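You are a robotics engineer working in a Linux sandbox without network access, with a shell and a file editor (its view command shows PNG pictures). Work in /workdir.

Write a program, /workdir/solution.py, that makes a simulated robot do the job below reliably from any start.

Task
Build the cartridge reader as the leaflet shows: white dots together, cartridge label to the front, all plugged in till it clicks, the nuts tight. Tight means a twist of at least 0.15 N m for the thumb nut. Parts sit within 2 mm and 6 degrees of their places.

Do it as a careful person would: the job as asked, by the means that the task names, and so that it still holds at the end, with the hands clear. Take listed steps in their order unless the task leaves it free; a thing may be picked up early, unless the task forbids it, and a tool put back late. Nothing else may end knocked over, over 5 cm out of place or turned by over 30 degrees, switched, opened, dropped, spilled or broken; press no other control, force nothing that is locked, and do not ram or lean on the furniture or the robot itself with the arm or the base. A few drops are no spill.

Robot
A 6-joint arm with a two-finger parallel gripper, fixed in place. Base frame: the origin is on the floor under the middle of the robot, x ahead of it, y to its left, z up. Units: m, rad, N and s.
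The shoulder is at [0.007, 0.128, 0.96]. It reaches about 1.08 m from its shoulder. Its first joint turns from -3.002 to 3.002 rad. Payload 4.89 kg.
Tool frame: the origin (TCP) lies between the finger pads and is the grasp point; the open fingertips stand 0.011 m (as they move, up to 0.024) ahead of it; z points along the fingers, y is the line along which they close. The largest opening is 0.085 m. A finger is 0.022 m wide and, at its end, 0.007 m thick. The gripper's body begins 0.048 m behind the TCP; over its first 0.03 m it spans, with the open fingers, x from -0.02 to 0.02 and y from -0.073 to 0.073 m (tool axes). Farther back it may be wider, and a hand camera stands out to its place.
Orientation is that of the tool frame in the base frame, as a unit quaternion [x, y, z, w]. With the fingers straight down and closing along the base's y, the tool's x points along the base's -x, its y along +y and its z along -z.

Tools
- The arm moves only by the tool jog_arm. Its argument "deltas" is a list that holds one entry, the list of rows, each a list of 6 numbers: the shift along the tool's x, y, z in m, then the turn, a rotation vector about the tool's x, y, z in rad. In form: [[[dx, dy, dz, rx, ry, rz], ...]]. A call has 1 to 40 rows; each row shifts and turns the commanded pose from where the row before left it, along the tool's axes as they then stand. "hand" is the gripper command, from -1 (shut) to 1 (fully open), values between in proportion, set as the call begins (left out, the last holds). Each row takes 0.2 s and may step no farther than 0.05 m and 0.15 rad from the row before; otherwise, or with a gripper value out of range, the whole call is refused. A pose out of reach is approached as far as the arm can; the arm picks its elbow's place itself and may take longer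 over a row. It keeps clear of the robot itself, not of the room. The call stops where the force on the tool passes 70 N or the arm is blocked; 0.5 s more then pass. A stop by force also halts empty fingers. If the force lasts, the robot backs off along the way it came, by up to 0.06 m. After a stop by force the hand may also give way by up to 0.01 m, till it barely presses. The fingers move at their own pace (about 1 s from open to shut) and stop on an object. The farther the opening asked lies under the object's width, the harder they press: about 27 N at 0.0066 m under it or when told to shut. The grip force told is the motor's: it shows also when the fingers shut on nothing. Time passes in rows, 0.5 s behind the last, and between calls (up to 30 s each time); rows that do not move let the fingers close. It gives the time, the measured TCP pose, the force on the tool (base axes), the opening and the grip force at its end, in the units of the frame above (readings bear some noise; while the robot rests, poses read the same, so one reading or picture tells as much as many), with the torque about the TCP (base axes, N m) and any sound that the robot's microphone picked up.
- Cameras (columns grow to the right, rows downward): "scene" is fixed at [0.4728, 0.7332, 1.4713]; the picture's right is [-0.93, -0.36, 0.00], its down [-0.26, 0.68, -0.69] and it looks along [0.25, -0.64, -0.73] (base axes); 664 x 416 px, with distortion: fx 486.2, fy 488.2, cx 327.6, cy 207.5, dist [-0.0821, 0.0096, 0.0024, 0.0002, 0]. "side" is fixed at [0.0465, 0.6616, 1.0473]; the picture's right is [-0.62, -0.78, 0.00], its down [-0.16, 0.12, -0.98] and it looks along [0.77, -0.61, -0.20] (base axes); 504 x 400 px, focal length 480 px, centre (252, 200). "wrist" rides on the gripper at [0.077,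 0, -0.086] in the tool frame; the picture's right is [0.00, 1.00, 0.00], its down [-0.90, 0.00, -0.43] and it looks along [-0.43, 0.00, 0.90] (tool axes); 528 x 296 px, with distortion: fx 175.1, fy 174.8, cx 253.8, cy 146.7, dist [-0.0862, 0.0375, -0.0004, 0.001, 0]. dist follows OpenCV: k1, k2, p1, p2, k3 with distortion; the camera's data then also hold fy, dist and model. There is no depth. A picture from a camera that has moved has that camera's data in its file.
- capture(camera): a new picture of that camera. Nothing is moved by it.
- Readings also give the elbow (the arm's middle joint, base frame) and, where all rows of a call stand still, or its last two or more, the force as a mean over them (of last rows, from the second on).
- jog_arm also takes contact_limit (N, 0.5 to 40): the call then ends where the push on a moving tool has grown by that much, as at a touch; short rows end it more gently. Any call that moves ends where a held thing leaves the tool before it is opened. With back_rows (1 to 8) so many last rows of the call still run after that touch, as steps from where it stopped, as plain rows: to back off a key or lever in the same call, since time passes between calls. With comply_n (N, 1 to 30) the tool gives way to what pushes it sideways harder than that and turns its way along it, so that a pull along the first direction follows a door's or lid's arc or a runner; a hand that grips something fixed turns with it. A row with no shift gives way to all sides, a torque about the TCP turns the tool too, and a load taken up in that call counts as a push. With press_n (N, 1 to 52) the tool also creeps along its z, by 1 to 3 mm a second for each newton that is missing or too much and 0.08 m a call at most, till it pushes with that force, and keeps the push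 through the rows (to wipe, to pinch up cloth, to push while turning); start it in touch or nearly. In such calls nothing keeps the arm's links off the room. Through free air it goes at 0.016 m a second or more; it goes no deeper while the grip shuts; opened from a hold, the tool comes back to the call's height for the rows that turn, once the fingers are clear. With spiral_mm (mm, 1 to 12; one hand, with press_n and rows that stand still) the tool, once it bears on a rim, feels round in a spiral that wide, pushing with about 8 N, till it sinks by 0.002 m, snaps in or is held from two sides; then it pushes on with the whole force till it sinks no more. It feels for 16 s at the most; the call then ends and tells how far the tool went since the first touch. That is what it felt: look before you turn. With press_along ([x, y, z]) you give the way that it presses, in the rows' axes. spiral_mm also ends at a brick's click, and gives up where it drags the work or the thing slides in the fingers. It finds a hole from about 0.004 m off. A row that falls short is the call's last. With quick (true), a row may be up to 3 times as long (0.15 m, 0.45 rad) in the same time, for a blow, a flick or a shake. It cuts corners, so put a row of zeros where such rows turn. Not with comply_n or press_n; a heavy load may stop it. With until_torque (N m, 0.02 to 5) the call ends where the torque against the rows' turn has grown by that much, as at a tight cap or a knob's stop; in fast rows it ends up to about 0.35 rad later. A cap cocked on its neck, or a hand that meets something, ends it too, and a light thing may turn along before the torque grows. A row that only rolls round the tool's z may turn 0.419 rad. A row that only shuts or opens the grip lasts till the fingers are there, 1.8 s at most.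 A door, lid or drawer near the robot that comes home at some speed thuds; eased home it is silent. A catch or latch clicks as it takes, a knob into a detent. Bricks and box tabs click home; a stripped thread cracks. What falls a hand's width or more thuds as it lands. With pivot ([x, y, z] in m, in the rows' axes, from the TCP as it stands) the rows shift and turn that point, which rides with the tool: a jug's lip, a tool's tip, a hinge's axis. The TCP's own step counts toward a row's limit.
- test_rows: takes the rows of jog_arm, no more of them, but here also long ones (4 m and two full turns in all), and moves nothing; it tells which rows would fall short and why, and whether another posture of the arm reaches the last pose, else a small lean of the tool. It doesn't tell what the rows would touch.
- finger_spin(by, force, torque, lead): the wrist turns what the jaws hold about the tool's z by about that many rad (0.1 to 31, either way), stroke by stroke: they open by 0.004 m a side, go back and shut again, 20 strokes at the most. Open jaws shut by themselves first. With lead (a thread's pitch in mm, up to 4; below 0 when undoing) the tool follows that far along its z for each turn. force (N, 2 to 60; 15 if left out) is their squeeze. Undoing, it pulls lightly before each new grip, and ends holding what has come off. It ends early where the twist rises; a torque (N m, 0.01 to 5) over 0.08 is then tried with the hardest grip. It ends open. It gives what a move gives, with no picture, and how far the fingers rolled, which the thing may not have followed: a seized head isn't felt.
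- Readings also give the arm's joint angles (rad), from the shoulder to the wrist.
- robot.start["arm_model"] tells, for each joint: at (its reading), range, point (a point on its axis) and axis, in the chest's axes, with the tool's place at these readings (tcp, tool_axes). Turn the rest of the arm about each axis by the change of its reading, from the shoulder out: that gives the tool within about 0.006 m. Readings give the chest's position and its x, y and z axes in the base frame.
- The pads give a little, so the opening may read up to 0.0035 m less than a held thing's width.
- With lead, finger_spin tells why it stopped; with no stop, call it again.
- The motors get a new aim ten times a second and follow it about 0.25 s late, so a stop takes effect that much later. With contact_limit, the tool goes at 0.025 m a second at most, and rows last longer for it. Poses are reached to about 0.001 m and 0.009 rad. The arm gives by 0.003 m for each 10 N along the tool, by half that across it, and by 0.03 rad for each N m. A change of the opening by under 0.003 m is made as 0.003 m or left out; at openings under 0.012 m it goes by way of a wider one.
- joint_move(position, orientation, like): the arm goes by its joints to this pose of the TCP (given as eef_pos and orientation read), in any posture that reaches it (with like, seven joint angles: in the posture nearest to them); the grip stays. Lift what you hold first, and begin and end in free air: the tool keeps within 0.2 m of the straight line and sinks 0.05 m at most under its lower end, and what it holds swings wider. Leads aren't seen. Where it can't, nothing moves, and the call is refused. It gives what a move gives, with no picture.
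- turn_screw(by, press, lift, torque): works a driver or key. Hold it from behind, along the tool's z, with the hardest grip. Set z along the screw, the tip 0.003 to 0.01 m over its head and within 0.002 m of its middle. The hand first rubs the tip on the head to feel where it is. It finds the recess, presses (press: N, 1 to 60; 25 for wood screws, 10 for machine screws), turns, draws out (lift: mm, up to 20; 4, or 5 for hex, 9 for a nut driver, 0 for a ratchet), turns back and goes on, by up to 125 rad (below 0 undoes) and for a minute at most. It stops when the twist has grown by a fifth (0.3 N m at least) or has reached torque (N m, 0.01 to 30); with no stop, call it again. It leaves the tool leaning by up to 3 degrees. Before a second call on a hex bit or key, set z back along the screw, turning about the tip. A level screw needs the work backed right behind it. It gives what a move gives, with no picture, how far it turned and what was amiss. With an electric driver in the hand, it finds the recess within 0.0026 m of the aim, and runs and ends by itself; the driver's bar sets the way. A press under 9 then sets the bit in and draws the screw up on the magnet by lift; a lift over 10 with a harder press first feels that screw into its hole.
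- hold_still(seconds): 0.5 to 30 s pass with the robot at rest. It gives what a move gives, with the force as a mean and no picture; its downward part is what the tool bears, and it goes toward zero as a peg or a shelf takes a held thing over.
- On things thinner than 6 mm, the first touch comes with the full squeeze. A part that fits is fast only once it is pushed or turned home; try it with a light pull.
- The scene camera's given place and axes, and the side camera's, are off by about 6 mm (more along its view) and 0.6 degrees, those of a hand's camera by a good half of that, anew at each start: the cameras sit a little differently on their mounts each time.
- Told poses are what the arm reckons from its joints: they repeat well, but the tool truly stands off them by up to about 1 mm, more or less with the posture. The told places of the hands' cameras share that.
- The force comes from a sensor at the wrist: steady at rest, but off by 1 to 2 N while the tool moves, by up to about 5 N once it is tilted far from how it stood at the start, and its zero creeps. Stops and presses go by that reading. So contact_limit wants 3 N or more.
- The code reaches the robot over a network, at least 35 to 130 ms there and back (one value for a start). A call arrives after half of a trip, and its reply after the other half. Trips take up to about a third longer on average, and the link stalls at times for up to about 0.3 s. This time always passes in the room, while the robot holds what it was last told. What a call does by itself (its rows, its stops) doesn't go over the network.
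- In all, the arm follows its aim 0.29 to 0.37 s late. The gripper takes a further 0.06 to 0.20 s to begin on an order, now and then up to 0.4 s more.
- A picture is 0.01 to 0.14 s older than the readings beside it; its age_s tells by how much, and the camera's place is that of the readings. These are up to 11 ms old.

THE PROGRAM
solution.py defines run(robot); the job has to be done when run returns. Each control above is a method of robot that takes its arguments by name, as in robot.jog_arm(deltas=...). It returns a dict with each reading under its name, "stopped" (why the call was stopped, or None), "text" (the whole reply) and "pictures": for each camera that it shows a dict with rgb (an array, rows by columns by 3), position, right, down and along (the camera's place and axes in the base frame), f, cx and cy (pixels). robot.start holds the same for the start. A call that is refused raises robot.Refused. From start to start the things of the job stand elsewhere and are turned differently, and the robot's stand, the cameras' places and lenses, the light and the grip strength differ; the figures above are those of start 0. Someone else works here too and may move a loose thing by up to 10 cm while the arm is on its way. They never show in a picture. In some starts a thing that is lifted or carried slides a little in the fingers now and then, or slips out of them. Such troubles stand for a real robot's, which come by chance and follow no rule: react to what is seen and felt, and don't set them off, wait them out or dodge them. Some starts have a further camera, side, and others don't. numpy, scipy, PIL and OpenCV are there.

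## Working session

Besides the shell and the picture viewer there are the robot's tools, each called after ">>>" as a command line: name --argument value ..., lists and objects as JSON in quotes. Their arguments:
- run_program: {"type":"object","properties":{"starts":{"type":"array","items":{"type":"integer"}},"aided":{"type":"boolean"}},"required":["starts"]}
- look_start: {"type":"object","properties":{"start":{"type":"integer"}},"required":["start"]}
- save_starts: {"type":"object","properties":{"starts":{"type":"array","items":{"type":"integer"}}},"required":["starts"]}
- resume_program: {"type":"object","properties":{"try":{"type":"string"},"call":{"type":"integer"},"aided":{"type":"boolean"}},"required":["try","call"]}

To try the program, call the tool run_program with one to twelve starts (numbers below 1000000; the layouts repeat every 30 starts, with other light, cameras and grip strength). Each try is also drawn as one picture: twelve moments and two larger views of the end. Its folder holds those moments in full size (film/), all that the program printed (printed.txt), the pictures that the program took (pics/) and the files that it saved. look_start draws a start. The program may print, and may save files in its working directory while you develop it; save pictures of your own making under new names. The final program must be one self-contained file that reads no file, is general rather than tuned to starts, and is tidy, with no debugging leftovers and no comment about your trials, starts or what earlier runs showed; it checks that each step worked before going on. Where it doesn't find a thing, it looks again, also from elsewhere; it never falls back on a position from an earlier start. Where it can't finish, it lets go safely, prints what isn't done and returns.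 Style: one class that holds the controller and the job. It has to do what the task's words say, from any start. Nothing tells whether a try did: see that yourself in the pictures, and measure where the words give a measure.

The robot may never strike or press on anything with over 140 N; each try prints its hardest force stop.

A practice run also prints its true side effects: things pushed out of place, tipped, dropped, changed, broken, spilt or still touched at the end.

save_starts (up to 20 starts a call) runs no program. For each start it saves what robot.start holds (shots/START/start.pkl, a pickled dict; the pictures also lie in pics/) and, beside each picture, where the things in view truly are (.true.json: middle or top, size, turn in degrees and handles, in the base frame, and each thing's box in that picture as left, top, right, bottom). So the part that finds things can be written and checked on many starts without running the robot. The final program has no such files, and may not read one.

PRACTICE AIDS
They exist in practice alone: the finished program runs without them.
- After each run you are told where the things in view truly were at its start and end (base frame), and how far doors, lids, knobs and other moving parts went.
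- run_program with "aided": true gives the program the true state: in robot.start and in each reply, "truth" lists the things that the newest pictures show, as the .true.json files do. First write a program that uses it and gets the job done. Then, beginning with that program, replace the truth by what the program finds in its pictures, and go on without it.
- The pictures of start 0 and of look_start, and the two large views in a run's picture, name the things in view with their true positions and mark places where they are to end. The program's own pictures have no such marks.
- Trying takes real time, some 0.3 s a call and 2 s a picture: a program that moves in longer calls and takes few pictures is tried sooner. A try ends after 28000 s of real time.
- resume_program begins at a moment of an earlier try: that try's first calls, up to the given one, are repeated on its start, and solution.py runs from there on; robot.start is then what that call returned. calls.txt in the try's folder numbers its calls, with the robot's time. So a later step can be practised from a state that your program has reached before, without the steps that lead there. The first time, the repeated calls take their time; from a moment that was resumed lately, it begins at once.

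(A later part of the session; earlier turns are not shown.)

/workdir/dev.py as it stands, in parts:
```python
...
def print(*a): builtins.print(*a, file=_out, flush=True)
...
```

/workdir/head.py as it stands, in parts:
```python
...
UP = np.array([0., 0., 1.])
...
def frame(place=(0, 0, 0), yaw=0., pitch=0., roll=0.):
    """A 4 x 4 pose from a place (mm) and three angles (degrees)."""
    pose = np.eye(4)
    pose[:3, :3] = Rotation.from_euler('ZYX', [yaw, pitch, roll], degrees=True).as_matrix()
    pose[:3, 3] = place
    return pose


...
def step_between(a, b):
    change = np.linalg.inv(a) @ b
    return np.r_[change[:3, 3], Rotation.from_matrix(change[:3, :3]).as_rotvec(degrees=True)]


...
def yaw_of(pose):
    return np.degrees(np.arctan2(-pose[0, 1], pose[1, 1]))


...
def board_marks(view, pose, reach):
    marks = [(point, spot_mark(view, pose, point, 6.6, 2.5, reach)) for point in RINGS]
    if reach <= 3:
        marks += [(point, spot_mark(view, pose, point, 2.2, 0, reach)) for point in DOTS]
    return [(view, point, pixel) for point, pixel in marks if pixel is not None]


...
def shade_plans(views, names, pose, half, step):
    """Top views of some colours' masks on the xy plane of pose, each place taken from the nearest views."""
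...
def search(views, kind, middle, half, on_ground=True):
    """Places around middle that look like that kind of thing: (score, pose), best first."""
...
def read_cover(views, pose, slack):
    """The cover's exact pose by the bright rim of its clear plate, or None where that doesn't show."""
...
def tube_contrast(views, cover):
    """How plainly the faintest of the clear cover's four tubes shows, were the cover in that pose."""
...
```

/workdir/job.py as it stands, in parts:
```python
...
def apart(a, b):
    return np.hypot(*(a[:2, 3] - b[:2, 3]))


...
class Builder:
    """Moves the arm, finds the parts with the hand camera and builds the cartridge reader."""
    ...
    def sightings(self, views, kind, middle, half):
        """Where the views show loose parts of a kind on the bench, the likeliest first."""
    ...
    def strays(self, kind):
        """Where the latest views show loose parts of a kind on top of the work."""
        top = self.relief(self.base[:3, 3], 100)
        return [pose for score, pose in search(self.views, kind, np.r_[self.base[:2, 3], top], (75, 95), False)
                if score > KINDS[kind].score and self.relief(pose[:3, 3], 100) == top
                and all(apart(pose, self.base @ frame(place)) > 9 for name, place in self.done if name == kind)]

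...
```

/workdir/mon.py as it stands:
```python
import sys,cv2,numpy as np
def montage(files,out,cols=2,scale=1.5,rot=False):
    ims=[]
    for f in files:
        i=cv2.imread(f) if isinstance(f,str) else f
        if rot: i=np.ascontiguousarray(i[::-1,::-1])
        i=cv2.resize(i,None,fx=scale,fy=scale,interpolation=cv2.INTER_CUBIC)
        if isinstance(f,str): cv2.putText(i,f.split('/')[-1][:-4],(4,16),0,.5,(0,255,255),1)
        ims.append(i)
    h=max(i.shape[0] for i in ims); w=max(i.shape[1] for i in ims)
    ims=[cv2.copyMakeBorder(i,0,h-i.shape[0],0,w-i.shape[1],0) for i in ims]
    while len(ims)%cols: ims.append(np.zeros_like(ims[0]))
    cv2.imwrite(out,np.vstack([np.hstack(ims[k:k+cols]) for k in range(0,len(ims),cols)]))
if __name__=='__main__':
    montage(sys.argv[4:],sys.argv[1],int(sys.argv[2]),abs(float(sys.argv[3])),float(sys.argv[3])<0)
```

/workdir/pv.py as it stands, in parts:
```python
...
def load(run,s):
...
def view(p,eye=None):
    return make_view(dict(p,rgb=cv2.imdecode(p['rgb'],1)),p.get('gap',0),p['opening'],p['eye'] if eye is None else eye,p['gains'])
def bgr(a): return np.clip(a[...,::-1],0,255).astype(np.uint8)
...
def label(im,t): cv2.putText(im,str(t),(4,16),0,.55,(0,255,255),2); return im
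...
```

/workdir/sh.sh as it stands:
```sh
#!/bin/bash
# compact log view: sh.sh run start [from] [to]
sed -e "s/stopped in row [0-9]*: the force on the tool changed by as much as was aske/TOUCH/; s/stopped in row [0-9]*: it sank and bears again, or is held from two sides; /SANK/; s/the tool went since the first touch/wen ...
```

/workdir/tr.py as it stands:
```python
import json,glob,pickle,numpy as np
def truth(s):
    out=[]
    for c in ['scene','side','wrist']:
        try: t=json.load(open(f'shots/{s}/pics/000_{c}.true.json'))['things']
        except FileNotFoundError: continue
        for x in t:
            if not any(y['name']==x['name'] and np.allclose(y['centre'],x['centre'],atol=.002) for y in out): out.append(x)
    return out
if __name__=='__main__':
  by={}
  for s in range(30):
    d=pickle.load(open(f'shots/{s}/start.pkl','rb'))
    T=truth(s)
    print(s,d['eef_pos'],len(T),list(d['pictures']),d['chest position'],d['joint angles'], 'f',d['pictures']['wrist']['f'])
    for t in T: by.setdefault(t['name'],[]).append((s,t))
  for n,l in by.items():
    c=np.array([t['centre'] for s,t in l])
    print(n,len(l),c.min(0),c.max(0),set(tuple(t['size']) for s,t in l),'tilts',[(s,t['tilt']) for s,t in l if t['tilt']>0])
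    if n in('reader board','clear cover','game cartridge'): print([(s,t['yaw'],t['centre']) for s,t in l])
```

View /workdir/v/a.png

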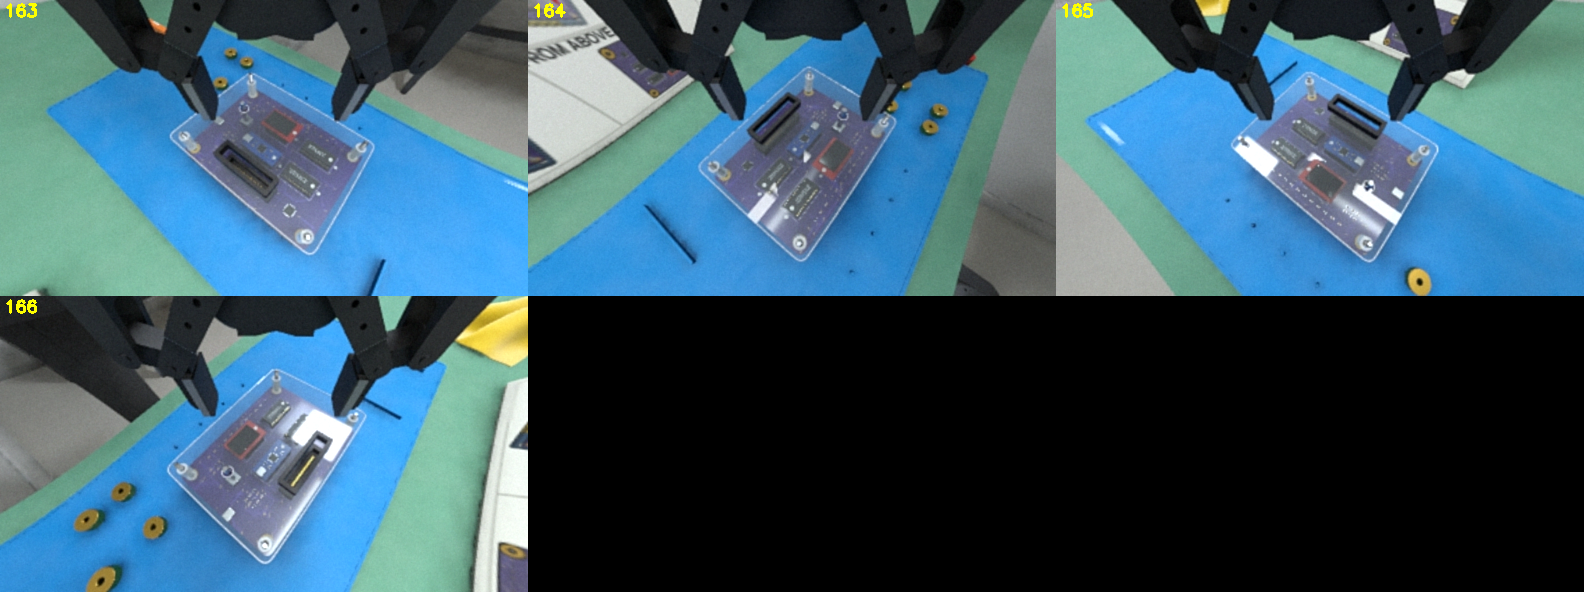

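```bash
cd /workdir && cat > plug.py <<'E'
import re,sys,glob
run=sys.argv[1]; kinds=sys.argv[2].split(',')
for f in sorted(glob.glob(f'runs/{run}_start*/out.txt'),key=lambda f:int(re.search(r'start(\d+)',f)[1])):
    s=re.search(r'start(\d+)',f)[1]; cur=None; out=''
    for l in open(f):
        m=re.match(r'\d+ p\d+ (touch|pressed|sits|first|slide) (\w+) (.*)',l)
        if m:
            cur=m[2]
            if cur not in kinds: continue
            if 'False' in m[3]: out+=' %s-'%m[1]; continue
            v=[float(x) for x in re.findall(r'-?[\d.]+(?:e-?\d+)?|inf',m[3].split('[')[-1])]
            if m[1]=='first': out+='\n%s %s f(%.1f,%.1f)'%(s,cur[:4],*v[:2])
            if m[1]=='touch': out+=' |T(%.1f,%.1f)%.1f'%(v[0],v[1],-v[2])
            if m[1]=='pressed': out+=' p%.1f'%-v[2]
            if m[1]=='sits': out+=' => %.1f'%v[2]
        m=re.search(r"'press_n': (\d+)\} \[.*?\] \[(.*?)\] \[(.*?)\] w[\d.]+ (.*)",l)
        if m and cur in kinds:
            F=eval(m[2]);T=eval(m[3])
            out+=' %s[%.0f,%.0f]%s'%(m[1],F[0],F[1],'S' if 'snap' in m[4] else '')
        if 'pop' in l: out+=' POP'
    print(out.strip())
E
python plug.py 023 chip; python plug.py 023 display;python plug.py 023 controller; python plug.py 023 knob;python plug.py 023 cartridge
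```

```text
0 chip f(-0.0,0.1) |T(0.3,-0.1)2.1 13[-2,-0] p0.9 24[-4,0]S => 0.4
0 chip f(-0.0,-0.2) |T(0.9,-0.1)1.2 13[-3,-0] p0.8 24[-8,-1]S => 0.4

3 chip f(-0.0,0.2) |T(-0.4,-0.6)1.2 13[-3,0]S p-0.0 => 0.5
3 chip f(-0.1,0.3)
3 chip f(0.0,-0.0) |T(-0.1,-0.7)1.4 13[-3,0]S p0.1 => 0.4
5 chip f(-0.0,-0.4) |T(0.5,-0.3)1.2 13[-2,-1] p0.9 24[-2,0]S => 0.1
5 chip f(0.0,-0.6) |T(-0.7,0.2)1.3 13[-2,0] p0.7 24[-6,0]S => 0.4
6 chip f(0.1,-0.4) |T(0.3,-0.6)1.4 13[-2,-0] p1.1 24[-4,-0]S => -0.4
6 chip f(0.0,-0.0) |T(0.3,0.6)1.2 13[-3,-1] p0.9 24[-7,-0]S => 0.1
7 chip f(0.2,-0.0)
7 chip f(0.2,-0.1) |T(1.7,0.2)3.1 13[-2,1] p2.8 |T(-0.3,0.1)3.0 13[1,1]S p-0.1 => -0.2
7 chip f(-0.1,-0.2) |T(0.5,0.5)1.0 13[-2,-0] p0.6 24[-2,0]S => 0.2
8 chip f(0.4,-0.1)
8 chip f(-0.4,-1.9) |T(-0.4,0.3)2.9 13[-1,1] p1.1 24[-5,3]S => 0.3
8 chip f(0.3,0.3) |T(-0.1,0.1)2.6 13[-4,2] p1.2 24[-5,3] 30[-7,2] 36[-8,2]S POP => 1.8
9 chip f(0.1,0.1)
9 chip f(0.2,-0.1) |T(0.8,-0.3)1.1 13[0,1] p0.6 24[-2,1]S => 0.1
9 chip f(0.1,-0.3)
9 chip f(0.2,0.7) |T(0.1,0.1)0.9 13[-2,1] p0.5 24[-6,0]S => 0.7
14 chip f(0.0,-0.7) |T(0.3,0.5)1.6 13[-3,-0] p1.2 24[-6,1]S => 0.4
14 chip f(-0.2,-0.1) |T(0.1,-0.3)1.6 13[-2,-0]S p0.1 => 0.6
17 chip f(0.2,0.5)
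17 chip f(0.0,0.3) |T(0.1,0.2)0.4 13[-3,-0] p-12.1 24[-4,1] 30[-5,-1] 36[-6,-2]
17 chip f(0.0,0.2)
17 chip f(0.3,0.5) |T(0.6,0.2)-0.3 13[-1,0] p-5.1 24[-1,-1] 30[-1,0] 36[-2,-0]
23 chip f(0.2,-0.1) |T(-0.1,-0.6)1.0 13[-1,-0] p0.5 24[-3,1]S => -0.2
23 chip f(0.4,-0.2) |T(0.0,-0.1)1.0 13[-2,-0] p0.2 24[-5,2]S => -0.2
26 chip f(-0.0,0.6) |T(-0.1,-0.2)1.8 13[-4,0] p1.3 24[-6,0]S => 0.3
26 chip f(0.2,0.1)
26 chip f(0.1,-0.6) |T(0.2,0.3)1.9 13[-3,1] p1.4 24[-6,-0]S => 0.4
0 disp f(-0.1,0.5) |T(0.6,-0.1)7.2 13[-2,0] p2.9 26[-7,-0]S => 0.1

3 disp f(-0.1,-0.8) |T(0.2,-0.2)6.7 13[-6,-0] p2.2 26[-10,1]S => 0.1
5 disp f(-0.1,-0.1)
5 disp f(-0.1,-0.4) |T(0.1,-0.8)6.0 13[-2,0] p3.5 26[-4,2]S => 0.1
6 disp f(0.2,0.4)
6 disp f(0.2,-0.1) |T(-0.6,-0.1)5.7 13[-3,0] p2.7 26[-3,1]S => 0.1
7 disp f(-0.2,0.4)
7 disp f(-0.2,-0.1) |T(1.2,-0.3)5.8 13[-3,1] p2.6 26[-6,1]S => 0.1
POP
8 disp f(0.2,1.1) |T(0.3,0.1)6.9 13[-3,-0] p5.5 |T(0.4,0.5)6.5 13[-2,0] p5.4 |T(-0.3,-0.2)7.7 13[-3,-0] p3.0 26[-7,-1]S => 0.4
9 disp f(-0.0,0.1)
9 disp f(-0.1,-0.4) |T(-1.2,-0.7)5.7 13[-1,1] p4.7 |T(0.1,0.7)7.0 13[-2,0] p2.6 26[-7,1]S => 0.2
14 disp f(0.0,1.4)
14 disp f(0.1,1.3) |T(0.7,-0.1)6.3 13[-3,0] p4.9 |T(0.2,0.3)6.2 13[-4,1] p5.0 |T(0.3,-0.6)6.3 13[-3,-0] p4.9 |T(0.8,-0.1)5.9 13[-3,1] p5.1 |T(-1.0,0.1)6.3 13[-2,0] p2.7 26[-4,-1]S => 0.2

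23 disp f(0.0,-0.5) |T(0.8,-0.6)4.9 13[-2,0] p2.4 26[-4,-1]S => -0.2
26 disp f(0.1,-0.4) |T(0.5,-0.1)6.5 13[-2,1] p3.1 26[-4,1]S => 0.2
0 cont f(0.2,0.1)
0 cont f(0.0,-0.1) |T(-0.2,0.3)6.3 13[-3,-0] p2.8 26[-7,-0]S => 0.8

3 cont f(-0.0,0.3) |T(0.0,0.7)6.1 13[-4,0] p2.5 26[-8,0]S => -0.0
5 cont f(0.1,-0.2) |T(-0.3,0.1)6.3 13[-2,-0] p3.3 26[-6,0]S => -0.1
6 cont f(-0.2,-0.1) |T(0.5,-0.9)6.0 13[-3,0] p3.0 26[-7,-0]S => -0.2
7 cont f(0.3,0.0) |T(0.6,-0.1)7.2 13[-4,0] p3.2 26[-9,2]S => 0.5
POP
8 cont f(0.2,-0.2)
8 cont f(0.2,0.0) |T(0.1,0.1)7.3 13[-7,1] p3.2 26[-10,-2]S => 0.3
9 cont f(-0.2,0.1) |T(-0.5,-0.7)6.1 13[-2,1] p3.1 26[-3,2]S => -0.2
14 cont f(-0.1,0.3)
14 cont f(-0.0,-0.5) |T(0.1,0.1)5.7 13[-3,0] p2.3 26[-8,-0]S => -0.2

23 cont f(-0.2,-0.0) |T(-0.0,0.6)5.9 13[-3,-0] p2.7 26[-3,1]S => -0.4
26 cont f(0.2,-0.1)
26 cont f(0.2,-0.1) |T(-0.6,0.1)6.2 13[-3,1] p4.8 |T(-0.4,0.4)7.4 13[-3,1] p4.4 26[-8,3]S => 0.6
0 knob f(0.0,-0.2)
0 knob f(0.0,-0.3) |T(0.1,0.4)1.6 13[-0,0] p1.2 20[-2,-1]S => 0.2

3 knob f(-0.0,-0.2) |T(-0.1,-0.1)1.6 13[-6,1]S p0.0 => 0.2
5 knob f(-0.0,0.3) |T(-0.2,0.6)1.1 13[-0,0] p0.5 20[-2,-1]S => 0.2
6 knob f(0.0,0.3) |T(0.5,0.2)1.1 13[-0,-0] p0.6 20[-2,-1]S => -0.1
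7 knob f(0.0,-0.0) |T(0.1,0.4)0.7 13[-2,0] p0.3 20[-5,1]S => -0.1
POP
8 knob f(-0.0,-0.3) |T(0.3,-0.1)1.6 13[-3,0]S p0.3 => 0.6
9 knob f(-0.0,0.6) |T(0.2,0.2)1.1 13[-2,0] p0.7 20[-3,-1]S => 0.1


23 knob f(0.0,-0.5) |T(-0.5,0.1)10.2 13[-4,1] p1.2 20[-8,2]S => -0.3
26 knob f(-0.0,0.2) |T(-0.1,0.2)1.7 13[0,1] p1.0 20[-2,0]S => 0.4
0 cart f(-0.0,0.2) |T(0.3,-0.1)8.2 13[-2,-0] p5.2 25[-4,1]S => 0.7

3 cart f(-0.0,0.9) |T(0.3,0.2)9.7 13[-4,1] p5.0 25[-6,1]S => 0.9
5 cart f(-0.0,1.1) |T(0.4,0.3)8.3 13[-2,0] p4.8 25[-2,1]S => 0.6
6 cart f(0.0,0.8) |T(-0.1,0.0)7.5 13[-2,-0] p4.4 25[-3,1]S => 0.1
7 cart f(0.0,1.0) |T(0.0,0.5)8.2 13[-2,0] p4.9 25[-3,-0]S => -0.0
POP
8 cart f(-0.0,0.7) |T(0.3,-0.7)10.2 13[-4,1] p5.2 25[-6,-0]S => 1.3
9 cart f(0.0,0.9) |T(0.0,0.1)7.8 13[-1,0] p4.8 25[-2,2]S => 0.5


23 cart f(-0.0,0.7) |T(0.3,-0.0)7.8 13[-3,0] p4.8 25[-6,1]S => 0.2
26 cart f(-0.0,1.2) |T(0.6,0.1)8.1 13[-3,0] p4.8 25[-3,1]S => 0.5
```

```bash
cd /workdir && for s in 5 9 14; do echo == $s; ./sh.sh 023 $s | grep -B7 -A9 "Another try" | cut -c1-200; done
```

```text
== 5
195 p47 sits spacer [732.1 160.5 758.6] yaw 0.5 tilt 0.0 | err [-0.9 -0.5 -0.4] yaw 0 true tilt 0 [0.2 0.3 0.2 0.1]
195 p47 done spacer [732. 160.2 758.4] yaw 0.4 tilt 0.0 | err [-1. -0.8 -0.6] yaw 0 true tilt 0
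== step 3 after call 131 time 195 cpu 10
203 p51 free spacer [753.7 -31.3 748.7] yaw 89.6 tilt 1.0 | err [-0.3 -0.3 -0.3] yaw 0 true tilt 0
203 p51 found spacer [753.7 -31.3 748.7] yaw 89.6 tilt 0.0 | err [-0.3 -0.3 -0.3] yaw 0 true tilt 0
210 p52 still spacer 0.8
 214 #143 {lim: 6} [753.6 -30.9 791.6] [-0.4, 0.3, 0.4] [-0.05, -0.07, -0.01] w22.4 ['stopped in row 12: the force on the tool changed by as much as was ask']
Another try at the spacer: the fingers met something.
228 p56 track base [ 0.01 -0.07 0.03] 0.4
228 p56 score spacer 0
 NOT ACCEPTED inf [(array([-167., 167., 2.]), 76.0, 0), (array([52., 76., 16.]), -73.0, 0), (array([ -31., -116., 6.]), -146.0, 0), (array([-51., 76., 16.]), 11.0, 0)]
260 p72 free spacer [616.4 250.4 744.3] yaw -90.8 tilt 3.2 | err [ 0.4 -0.6 -0.7] yaw 0 true tilt 0
260 p72 found spacer [616.2 250.6 744.3] yaw -90.8 tilt 0.0 | err [ 0.2 -0.4 -0.7] yaw 0 true tilt 0
267 p73 still spacer 0.9
273 p73 gripped spacer [616.2 250.6 744.3] yaw -89.7 tilt 0.0 | err [ 0.2 -0.4 -0.7] yaw 0 true tilt 0 False 12.5 [ 8. -0. 0. -0. 0. -0.]
273 p74 first spacer [-0. 0.5]
 280 #198 {lim: 4} [649.9 248.4 769.4] [1.5, -0.1, 1.0] [0.0, 0.17, 0.02] w12.5 ['TOUCH']
== 9
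56 p19 track base [ 0.17 -0.28 -0.05] 0.3
eye [ 1.03 0.18 2.93 0.17 0.2 -0.32 -0.42 -0.55 -0.38] base [834.6 87.1 744.1] yaw 0.22 ['cover', 'cartridge']
== step 1 after call 41 time 56 cpu 5
65 p23 free spacer [721.4 255.1 749.2] yaw 0.0 tilt 2.5 | err [-0.6 1.1 0.2] yaw 0 true tilt 0
65 p23 found spacer [721.4 254.9 749.2] yaw 0.0 tilt 0.0 | err [-0.6 0.9 0.2] yaw 0 true tilt 0
72 p24 still spacer 1.0
77 p24 gripped spacer [721.4 254.9 749.2] yaw -74.8 tilt 0.0 | err [-0.6 0.9 0.2] yaw 0 true tilt 0 True 0.0 [ 0. 0. 0. -0. 0. -0.]
Another try at the spacer: the grip missed it.
91 p28 track base [-0.02 -0.17 -0.03] 0.2
91 p28 score spacer 0.4
 NOT ACCEPTED inf [(array([-133., 85., 5.]), 9.0, 0), (array([-137., 21., 5.]), 103.0, 0), (array([-169., 158., 1.]), -140.0, 0), (array([-152., -90., 5.]), -83.0, 0)]
106 p36 free spacer [664.2 244.8 744.9] yaw 89.9 tilt 1.6 | err [-0.8 0.8 -0.1] yaw 0 true tilt 0
106 p36 found spacer [664.4 244.8 744.9] yaw 89.9 tilt 0.0 | err [-0.6 0.8 -0.1] yaw 0 true tilt 0
112 p37 still spacer 1.0
118 p37 gripped spacer [664.4 244.8 744.9] yaw -89.8 tilt 0.0 | err [-0.6 0.8 -0.1] yaw 0 true tilt 0 False 12.9 [ 4. 0. -0. 0. 0. 0.]
118 p38 first spacer [-0. 0.4]
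125 p38 set down spacer [708.9 244. 749.1] yaw -80.5 tilt 0.0 | err [43.9 0. 4.1] yaw 0 true tilt 0
--
425 p114 done board [834.3 87.4 783.6] yaw 0.2 tilt 0.0 | err [-0.7 0.4 -0.4] yaw 0 true tilt 0
== step 6 after call 308 time 425 cpu 19
434 p118 found chip [778.6 262.6 748.1] yaw -87.1 tilt 0.0 | err [-0.4 0.6 0.1] yaw -0 true tilt 0
440 p119 still chip 0.8
445 p119 gripped chip [778.6 262.6 748.1] yaw -87.1 tilt 0.0 | err [-0.4 0.6 0.1] yaw -0 true tilt 0 True 15.8 [ 0. 0. 0. -0. 0. -0.]
445 p120 first chip [0.1 0.1]
 450 #325 {} [816.6 182.5 842. ] [0.4, 0.9, 0.4] [-0.09, 0.07, 0.0] w0.0 ['stopped in row 7: the held thing left the tool; the commanded pose is ']
Another try at the chip: it slipped out of the fingers.
464 p124 track base board [-0.17 -0.04 -0. ] -0.2
 NOT ACCEPTED inf [(array([-26., 120., 4.]), -135.0, 0), (array([-169., 38., 2.]), 99.0, 15)]
478 p132 found chip [808.1 207.4 747.9] yaw -44.9 tilt 0.0 | err [ 0.1 0.4 -0.1] yaw 0 true tilt 0
485 p133 still chip 0.8
490 p133 gripped chip [808.1 207.4 747.9] yaw -44.9 tilt 0.0 | err [ 0.1 0.4 -0.1] yaw 0 true tilt 0 True 15.8 [ 0. 0. 0. -0. 0. -0.]
490 p134 first chip [ 0.2 -0.1]
496 p135 slide chip [-0.1 0. 0. -0. 0. -0. ]
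 499 #366 {lim: 4} [842.3 128.7 795.6] [0.6, 0.3, 1.1] [0.01, 0.08, 0.0] w15.8 ['TOUCH']
499 p135 touch chip [ 0.8 -0.3 -1.1 0.2 0. 0.3]
== 14
57 p19 track base [ 0.25 -0.33 -0.05] 0.1
eye [ 0.26 -0.7 -6.66 0.16 -0.01 -0.25 -0.74 -0.78 0.2 ] base [734.5 36.3 743.5] yaw 0.01 ['cover', 'cartridge']
== step 1 after call 41 time 57 cpu 5
66 p23 free spacer [594.4 -20.3 748.2] yaw -89.5 tilt 0.6 | err [-0.6 0.7 -0.8] yaw 0 true tilt 0
66 p23 found spacer [594.5 -20.3 748.2] yaw -89.5 tilt 0.0 | err [-0.5 0.7 -0.8] yaw 0 true tilt 0
73 p24 still spacer 0.9
78 p24 gripped spacer [594.5 -20.3 748.2] yaw -105.0 tilt 0.0 | err [-0.5 0.7 -0.8] yaw 0 true tilt 0 True 0.0 [ 0. -0. 0. 0. 0. 0.]
Another try at the spacer: the grip missed it.
93 p28 track base [0.05 0.3 0.02] 0.3
93 p28 score spacer 0.4
 NOT ACCEPTED inf [(array([-144., 131., 6.]), 102.0, 0), (array([-144., 22., 6.]), -150.0, 0), (array([-93., -91., 6.]), 110.0, 0), (array([-154., -28., 6.]), 100.0, 0)]
123 p44 free spacer [580.7 9.5 748.3] yaw -90.2 tilt 2.8 | err [-0.3 0.5 -0.7] yaw 0 true tilt 0
123 p44 found spacer [580.5 9.6 748.3] yaw -90.2 tilt 0.0 | err [-0.5 0.6 -0.7] yaw 0 true tilt 0
130 p45 still spacer 0.8
135 p45 gripped spacer [580.5 9.6 748.3] yaw -105.0 tilt 0.0 | err [-0.5 0.6 -0.7] yaw 0 true tilt 0 True 12.0 [0. 0. 0. 0. 0. 0.]
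135 p46 first spacer [0. 0.5]
142 p47 slide spacer [-0. -0.2 -0. -0. -0. 0. ]
```

```bash
cd /workdir && cat runs/023_start*/out.txt | grep -E " (score|still) " | awk '{print $3,$4,$5}' | sort | uniq -c | awk '{k=$2" "$3; a[k]=a[k]" "$4"x"$1} END{for(k in a) print k, a[k]}' | sort; cat runs/023_start*/out.txt | grep -E " slide " | grep -v -E "board|cover" | sed -E 's/.*slide //' | awk '{gsub(/[][]/," "); m=0; for(i=2;i<=NF;i++){v=$i<0?-$i:$i; if(v>m)m=v}; if(m>0.25||$2=="False") print}'; grep -h "slide board\|slide cover" runs/023_start*/out.txt | grep False; for s in 0 2 3 5 6 7 8 9 14 17 23 26; do echo -n "$s:$(grep -c 'set down' runs/023_start$s/out.txt)/$(grep -c survey runs/023_start$s/out.txt) "; done
```

```text
score cartridge  0.6x7 0.7x2
score knob  0.9x7 1.0x2
score nut  0.4x3 0.5x2 0.6x6 0.7x22 0.8x3
score spacer  0x1 0.4x2 0.6x1 0.7x17 0.8x25 0.9x5
still cartridge  0.4x5 0.5x3 0.6x1
still chip  0.6x2 0.7x14 0.8x14
still controller  0.3x3 0.4x5 0.5x3 0.6x3
still cover  0.9x4 1.0x6
still display  0.2x1 0.3x1 0.5x8 0.6x4 0.7x1
still knob  0.9x5 1.0x5
still nut  0.8x4 0.9x32
still spacer  0.7x1 0.8x11 0.9x40 1.0x8
display  0.2 0.3 0.  0.  0.  0.  
knob  -0.   0.3 -0.  -0.   0.   0.  
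spacer  -0.  -0.3 -0.  -0.   0.  -0.  
spacer   0.  -0.3 -0.  -0.   0.  -0.  
spacer  -0.   0.3  0.   0.  -0.   0.  
spacer   0.  -0.4 -0.   0.   0.  -0.  
spacer  0.  0.5 0.  0.  0.  0.  
spacer   0.  -0.3  0.   0.   0.   0.  
cartridge   0.  -0.4 -0.   0.   0.   0.  
spacer  -0.  -0.5 -0.  -0.  -0.   0.  
spacer   0.  -0.7  0.   0.  -0.   0.  
spacer  -0.  -0.3  0.  -0.   0.   0.  
cartridge   0.  -0.5 -0.   0.   0.  -0.  
spacer  -0.  -0.7 -0.   0.  -0.  -0.  
spacer  -0.  -0.5  0.  -0.  -0.   0.  
cartridge  -0.   0.3 -0.   0.   0.  -0.  
spacer  -0.  -0.3  0.   0.   0.   0.  
spacer   0.  -0.3 -0.  -0.  -0.  -0.  
spacer  -0.   0.3  0.   0.   0.  -0.  
spacer  -0.   0.5 -0.   0.  -0.  -0.  
267 p69 slide board False
0:2/1 2:1/1 3:2/2 5:3/2 6:2/4 7:4/3 8:2/2 9:3/2 14:2/5 17:2/4 23:1/1 26:2/1 
```

```bash
cd /workdir && cat > t22.py <<'E'
from pv import *
import re,glob
from tr import truth
np.set_printoptions(suppress=True,precision=1,linewidth=200)
for s in (0,2,3,5,6,7,8,9,14,17,23,26):
    L=load('023',s)
    ov=[view(p,L[30]['eye']) for p in L[2:8]]
    b=Builder.__new__(Builder); b.base=b.mat=L[30]['base']; b.done=[]; b.standing={}
    T=[t for t in L[0]['truth']+L[5]['truth']+L[4]['truth'] if 'cover' in t['name']][0]
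    tp=frame(np.array(T['centre'])*1000,T['yaw']+90)@frame((40,0,-17))
    P=b.sightings(ov,'cover',b.base[:3,3],(220,460))[0]
    near=sorted(ov,key=lambda v:apart(v.told,P@frame((-40,0,0))))
    r=[read_cover(near[:k],P,np.array([5,5,2,2,2,5])) for k in (1,2,3)]
    print(s,step_between(tp,P)[[0,1,2,5]],[None if q is None else step_between(tp,q)[[0,1,2,5]] for q in r])
    # purple share
    for l in open(f'runs/023_start{s}/out.txt'):
        m=re.match(r'\d+ p(\d+) (sits|found) (board|controller) \[(.*?)\] yaw (\S+)',l)
        if m and (m[2]=='sits' or m[3]=='board'):
            i=int(m[1]); vs=[view(p) for p in L[i-3:i+1]]
            pose=frame(np.array(m[4].split(),float)-UP*26.6,float(m[5])) if m[3]=='board' else L[i]['base']@frame(UP*12.9)
            print('   ',m[2],m[3],'purple %.2f'%shade_plans(vs,['purple'],pose@frame(UP*8.6),(55,80),4.).mean(),'dots',sum(len(board_marks(v,pose,3))-len(board_marks(v,pose,3.1)) for v in vs),end=';')
            if s in(2,17) and m[2]=='sits': break
    print()
E
OPENBLAS_NUM_THREADS=1 python t22.py
```

```text
0 [-1.2  0.7 -0.4  0. ] [array([ 0.9,  1.2, -0.9, -0. ]), array([ 0.3,  0.5, -0.4, -0.1]), array([ 0.3,  0.6, -0.2, -0.1])]
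    found board purple 0.69 dots 16;    sits board purple 0.71 dots 16;    sits controller purple 0.58 dots 8;
2 [ 2.  -0.5 -0.1  1. ] [array([-0.9, -0.7, -1.5, -0.7]), array([ 0.1, -0.4,  0.4, -0.7]), array([ 0.1, -0.4,  0.5, -0.6])]
    found board purple 0.70 dots 15;    sits board purple 0.00 dots 0;
3 [-2.1 -0.   0.1  0. ] [array([0.7, 0.7, 0.6, 0.1]), array([0.7, 0.3, 0.8, 0.1]), array([0.7, 0.4, 0.7, 0.1])]
    found board purple 0.69 dots 15;    sits board purple 0.72 dots 16;    sits controller purple 0.60 dots 7;
5 [ 1.1  0.7 -0.6 -3. ] [array([ 0. , -0.4, -1. , -0.2]), array([-0.4,  0.1, -0.2, -0.4]), array([-0.3,  0.1, -0.3, -0.3])]
    found board purple 0.68 dots 16;    sits board purple 0.71 dots 15;    sits controller purple 0.59 dots 9;
6 [ 1.2  1.7 -0.9  5. ] [array([ 0.4, -0.2, -1.7,  0.4]), array([ 0.8,  0.6, -0.1,  0.4]), array([ 0.8,  0.5, -0.2,  0.3])]
    found board purple 0.66 dots 14;    sits board purple 0.68 dots 14;    sits controller purple 0.56 dots 9;Traceback (most recent call last):
  File "/workdir/t22.py", line 11, in <module>
    P=b.sightings(ov,'cover',b.base[:3,3],(220,460))[0]
      ~~~~~~~~~~~~~~~~~~~~~~~~~~~~~~~~~~~~~~~~~~~~~~^^^
IndexError: list index out of range
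```

```bash
cd /workdir && for s in 3 5 6 7 8 9; do echo == $s; ./sh.sh 023 $s | grep -E "^eye" | cut -d']' -f3-; ./sh.sh 023 $s | grep -B2 -A1 "survey" | sed 1,3d| cut -c1-140; done
```

```text
== 3
 yaw 0.10 ['cover', 'cartridge']
--
 390 #286 {lim: 4} [515.5 -15.4 772.7] [-0.2, 0.3, 0.3] [-0.04, -0.05, 0.0] w16.1 ['TOUCH']
390 p96 set down chip [515.4 -15.3 748.1] yaw 101.7 tilt 0.0 | err [ 48.4 -10.3 1.1] yaw -0 true tilt 10
420 p109 survey
447 p118 found chip [516.2 -15.3 748.3] yaw 101.4 tilt 0.0 | err [ 0.2 -0.3 0.3] yaw -1 true tilt 0
== 5
 yaw 0.27 ['cover', 'cartridge']
--
340 p85 done spacer [837.2 11. 758.4] yaw 0.5 tilt 0.0 | err [ 0.2 -1. -0.6] yaw 0 true tilt 0
== step 4 after call 238 time 340 cpu 15
340 p86 survey
369 p95 free spacer [753.7 -31.2 748.4] yaw -180.0 tilt 2.0 | err [-0.3 -0.2 -0.6] yaw 0 true tilt 0
== 6
 yaw 0.06 ['cover', 'cartridge']
--
728 p165 done nut [679.9 162.2 795.1] yaw 0.2 tilt 0.0 | err [-1.1 0.2 -5.9] yaw 0 true tilt 0
== step 13 after call 507 time 728 cpu 25
728 p166 survey
744 p172 survey
770 p181 free nut [ 624.2 -108.4 748.9] yaw 0.0 tilt 2.0 | err [-0.8 0.6 -1.1] yaw 0 true tilt 0
--
804 p188 done nut [784.6 12.8 795.1] yaw 0.2 tilt 0.0 | err [-0.4 -0.2 -5.9] yaw 0 true tilt 0
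== step 14 after call 564 time 804 cpu 28
804 p189 survey
832 p198 free nut [ 623.3 -147.2 748.9] yaw 0.0 tilt 4.2 | err [-0.7 0.8 -1.1] yaw 0 true tilt 0
== 7
 yaw 0.21 ['cartridge']
--
214 p59 done spacer [632.8 210.7 758.9] yaw 0.1 tilt 0.0 | err [-0.2 -1.3 -0.1] yaw 0 true tilt 0
== step 3 after call 159 time 214 cpu 10
222 p64 survey
250 p73 free spacer [558.4 236.4 748.6] yaw -0.0 tilt 1.5 | err [ 0.4 -0.6 -0.4] yaw 0 true tilt 0
--
315 p86 first spacer [0. 1.6]
327 p86 set down spacer [561.4 236.9 751.9] yaw 71.6 tilt 35.2 | err [45.4 11.9 4.9] yaw 0 true tilt 90
354 p99 survey
379 p108 free spacer [556.7 238.4 748.7] yaw -0.1 tilt 2.0 | err [-0.3 -0.6 -0.3] yaw 0 true tilt 0
== 8
 yaw 0.12 ['cover', 'cartridge']
--
391 p102 done chip [743.5 227.1 769.4] yaw 0.1 tilt 0.0 | err [ 0.5 0.1 -0.6] yaw 0 true tilt 0
== step 7 after call 296 time 391 cpu 18
391 p103 survey
417 p112 found chip [609.4 85.8 747.8] yaw -162.3 tilt 0.0 | err [ 0.4 -0.2 -0.2] yaw 1 true tilt 0
== 9
 yaw 0.22 ['cover', 'cartridge']
--
243 p72 done spacer [782.7 162.1 759.1] yaw 0.1 tilt 0.0 | err [-0.3 0.1 0.1] yaw 0 true tilt 0
== step 3 after call 184 time 243 cpu 12
252 p77 survey
280 p86 free spacer [701. 172.1 749.1] yaw -0.0 tilt 3.5 | err [-0. 1.1 0.1] yaw 0 true tilt 0
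```

```bash
cd /workdir && cat > t23.py <<'E'
from pv import *
import sys
np.set_printoptions(suppress=True,precision=1,linewidth=200)
def builder(L,i,n=4):
    b=Builder.__new__(Builder); b.base=L[i]['base']; b.mat=L[i]['mat']; b.done=L[i]['done']; b.standing={}
    b.views=[view(p) for p in L[i-n+1:i+1]]; return b
def show(x): return [(p[:3,3].round(0),round(yaw_of(p))) for p in x]
if __name__=='__main__':
  for s,idx in ((3,(100,104,108)),(8,(83,87,91))):
    L=load('023',s)
    for i in idx:
        b=builder(L,i); at=L[i]['tool'][:3,3]
        print(s,i,at,'strays',show(b.strays('chip')),'sight',show(b.sightings(b.views,'chip',at,(120,120))),[round(sc,2) for sc,p in search(b.views,'chip',np.r_[b.base[:2,3],b.base[2,3]+21.5],(75,95),False)])
  L=load('023',7); b=builder(L,30); ov=[view(p,L[30]['eye']) for p in L[2:8]]
  print([(round(sc,2),p[:3,3].round(),yaw_of(p),[round(tube_contrast(ov,p@frame(yaw=t))) for t in(0,180)]) for sc,p in search(ov,'cover',b.base[:3,3],(220,460))])
  L=load('023',6)
  for i0 in (2,166,172,189):
    b=builder(L,170); ov=[view(p,L[30]['eye']) for p in L[i0:i0+6]]
    print([(round(sc,2),p[:2,3].round()) for sc,p in search(ov,'nut',b.base[:3,3],(220,460))])
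  print([(t['centre']) for t in L[177]['truth']+L[176]['truth']+L[174]['truth'] if 'nut' in t['name']])
E
OPENBLAS_NUM_THREADS=1 python t23.py;  ./sh.sh 023 6 | grep -E "found nut|== step 1[1-4]"
```

```text
3 100 [515.3 -15.2 826.3] strays [(array([633., 132., 766.]), -10), (array([603., 131., 766.]), 10)] sight [(array([517., -15., 744.]), 100)] [0.52, 0.46, 0.43, 0.41, 0.37, 0.35, 0.35, 0.32]
3 104 [603.2 130.7 825.8] strays [(array([676.,  66., 766.]), 170), (array([628.,  12., 766.]), -90)] sight [] [0.5, 0.47, 0.46, 0.4, 0.4, 0.34, 0.33, 0.32]
3 108 [675.8  65.4 826.1] strays [] sight [] [0.48, 0.43, 0.38, 0.38, 0.34, 0.31, 0.31, 0.3]
8 83 [609.2  86.1 824.9] strays [(array([690., 171., 765.]), 180)] sight [(array([609.,  86., 743.]), -160)] [0.48, 0.44, 0.41, 0.37, 0.33, 0.32, 0.3, 0.3]
8 87 [689.7 170.6 825.5] strays [(array([773., 208., 765.]), 10), (array([727., 109., 765.]), -90)] sight [(array([610.,  86., 743.]), -160)] [0.54, 0.52, 0.44, 0.36, 0.35, 0.35, 0.34, 0.33]
8 91 [727.3 109.5 825.4] strays [(array([776., 207., 765.]), 0), (array([775., 167., 765.]), 0)] sight [(array([610.,  86., 743.]), -160)] [0.56, 0.46, 0.39, 0.36, 0.34, 0.33, 0.32, 0.31]
[(0.28, array([790., -49., 744.]), np.float64(170.0), [1, 2]), (0.27, array([771., -79., 744.]), np.float64(-0.0), [8, 1]), (0.26, array([807., -79., 744.]), np.float64(9.999999999999998), [1, 1]), (0.26, array([602., 175., 744.]), np.float64(-0.0), [3, 1]), (0.25, array([602.,  97., 744.]), np.float64(-0.0), [3, 1]), (0.25, array([601., 139., 744.]), np.float64(-0.0), [2, 2]), (0.25, array([707.,  57., 744.]), np.float64(80.0), [1, 1]), (0.24, array([744.,  91., 744.]), np.float64(-0.0), [1, 1])]
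[(0.73, array([ 683., -109.])), (0.71, array([683., -54.])), (0.7, array([641., -64.])), (0.3, array([812., 542.])), (0.25, array([876., 461.])), (0.25, array([ 685., -121.])), (0.24, array([867., 471.])), (0.24, array([902., 456.]))]
[(0.33, array([796., 184.])), (0.3, array([812., 544.])), (0.29, array([ 623., -148.])), (0.28, array([ 623., -109.])), (0.24, array([825., 524.])), (0.24, array([896., 465.])), (0.21, array([873., 471.])), (0.21, array([800., 547.]))]
[(0.44, array([ 623., -109.])), (0.4, array([ 623., -148.])), (0.39, array([802., 184.])), (0.27, array([811., 540.])), (0.25, array([897., 464.])), (0.25, array([882., 470.])), (0.24, array([870., 474.])), (0.23, array([910., 460.]))]
[(0.42, array([ 623., -148.])), (0.38, array([796., 185.])), (0.37, array([797., -10.])), (0.29, array([813., 542.])), (0.28, array([885., 469.])), (0.24, array([872., 472.])), (0.23, array([900., 461.])), (0.23, array([825., 525.]))]
[[0.785, 0.163, 0.801], [0.624, -0.148, 0.75], [0.681, 0.162, 0.801], [0.625, -0.109, 0.75], [0.785, 0.163, 0.801], [0.624, -0.148, 0.75], [0.681, 0.162, 0.801], [0.625, -0.109, 0.75], [0.785, 0.163, 0.801], [0.624, -0.148, 0.75], [0.681, 0.162, 0.801], [0.625, -0.109, 0.75]]
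== step 11 after call 433 time 635 cpu 23
650 p147 found nut [684.1 -53.8 748.7] yaw -0.0 tilt 0.0 | err [-0.9 0.2 -1.3] yaw 0 true tilt 0
== step 12 after call 474 time 685 cpu 24
693 p158 found nut [642.1 -63.7 748.7] yaw -0.0 tilt 0.0 | err [-0.9 0.3 -1.3] yaw 0 true tilt 0
== step 13 after call 507 time 728 cpu 25
770 p181 found nut [ 624.1 -108.6 748.8] yaw 0.0 tilt 0.0 | err [-0.9 0.4 -1.2] yaw 0 true tilt 0
== step 14 after call 564 time 804 cpu 28
832 p198 found nut [ 623.3 -147.6 748.8] yaw 0.0 tilt 0.0 | err [-0.7 0.4 -1.2] yaw 0 true tilt 0
```

```bash
cd /workdir && cat > t24.py <<'E'
from pv import *
ims=[]
for s,idx in ((6,(4,5,168,169)),(7,(4,5))):
    L=load('023',s); ims+=[label(bgr(view(L[i]).rgb)[::-1,::-1].copy(),(s,i)) for i in idx]
montage(ims,'v/a.png',3,1)
E
python t24.py
```

```text
(no output)
```

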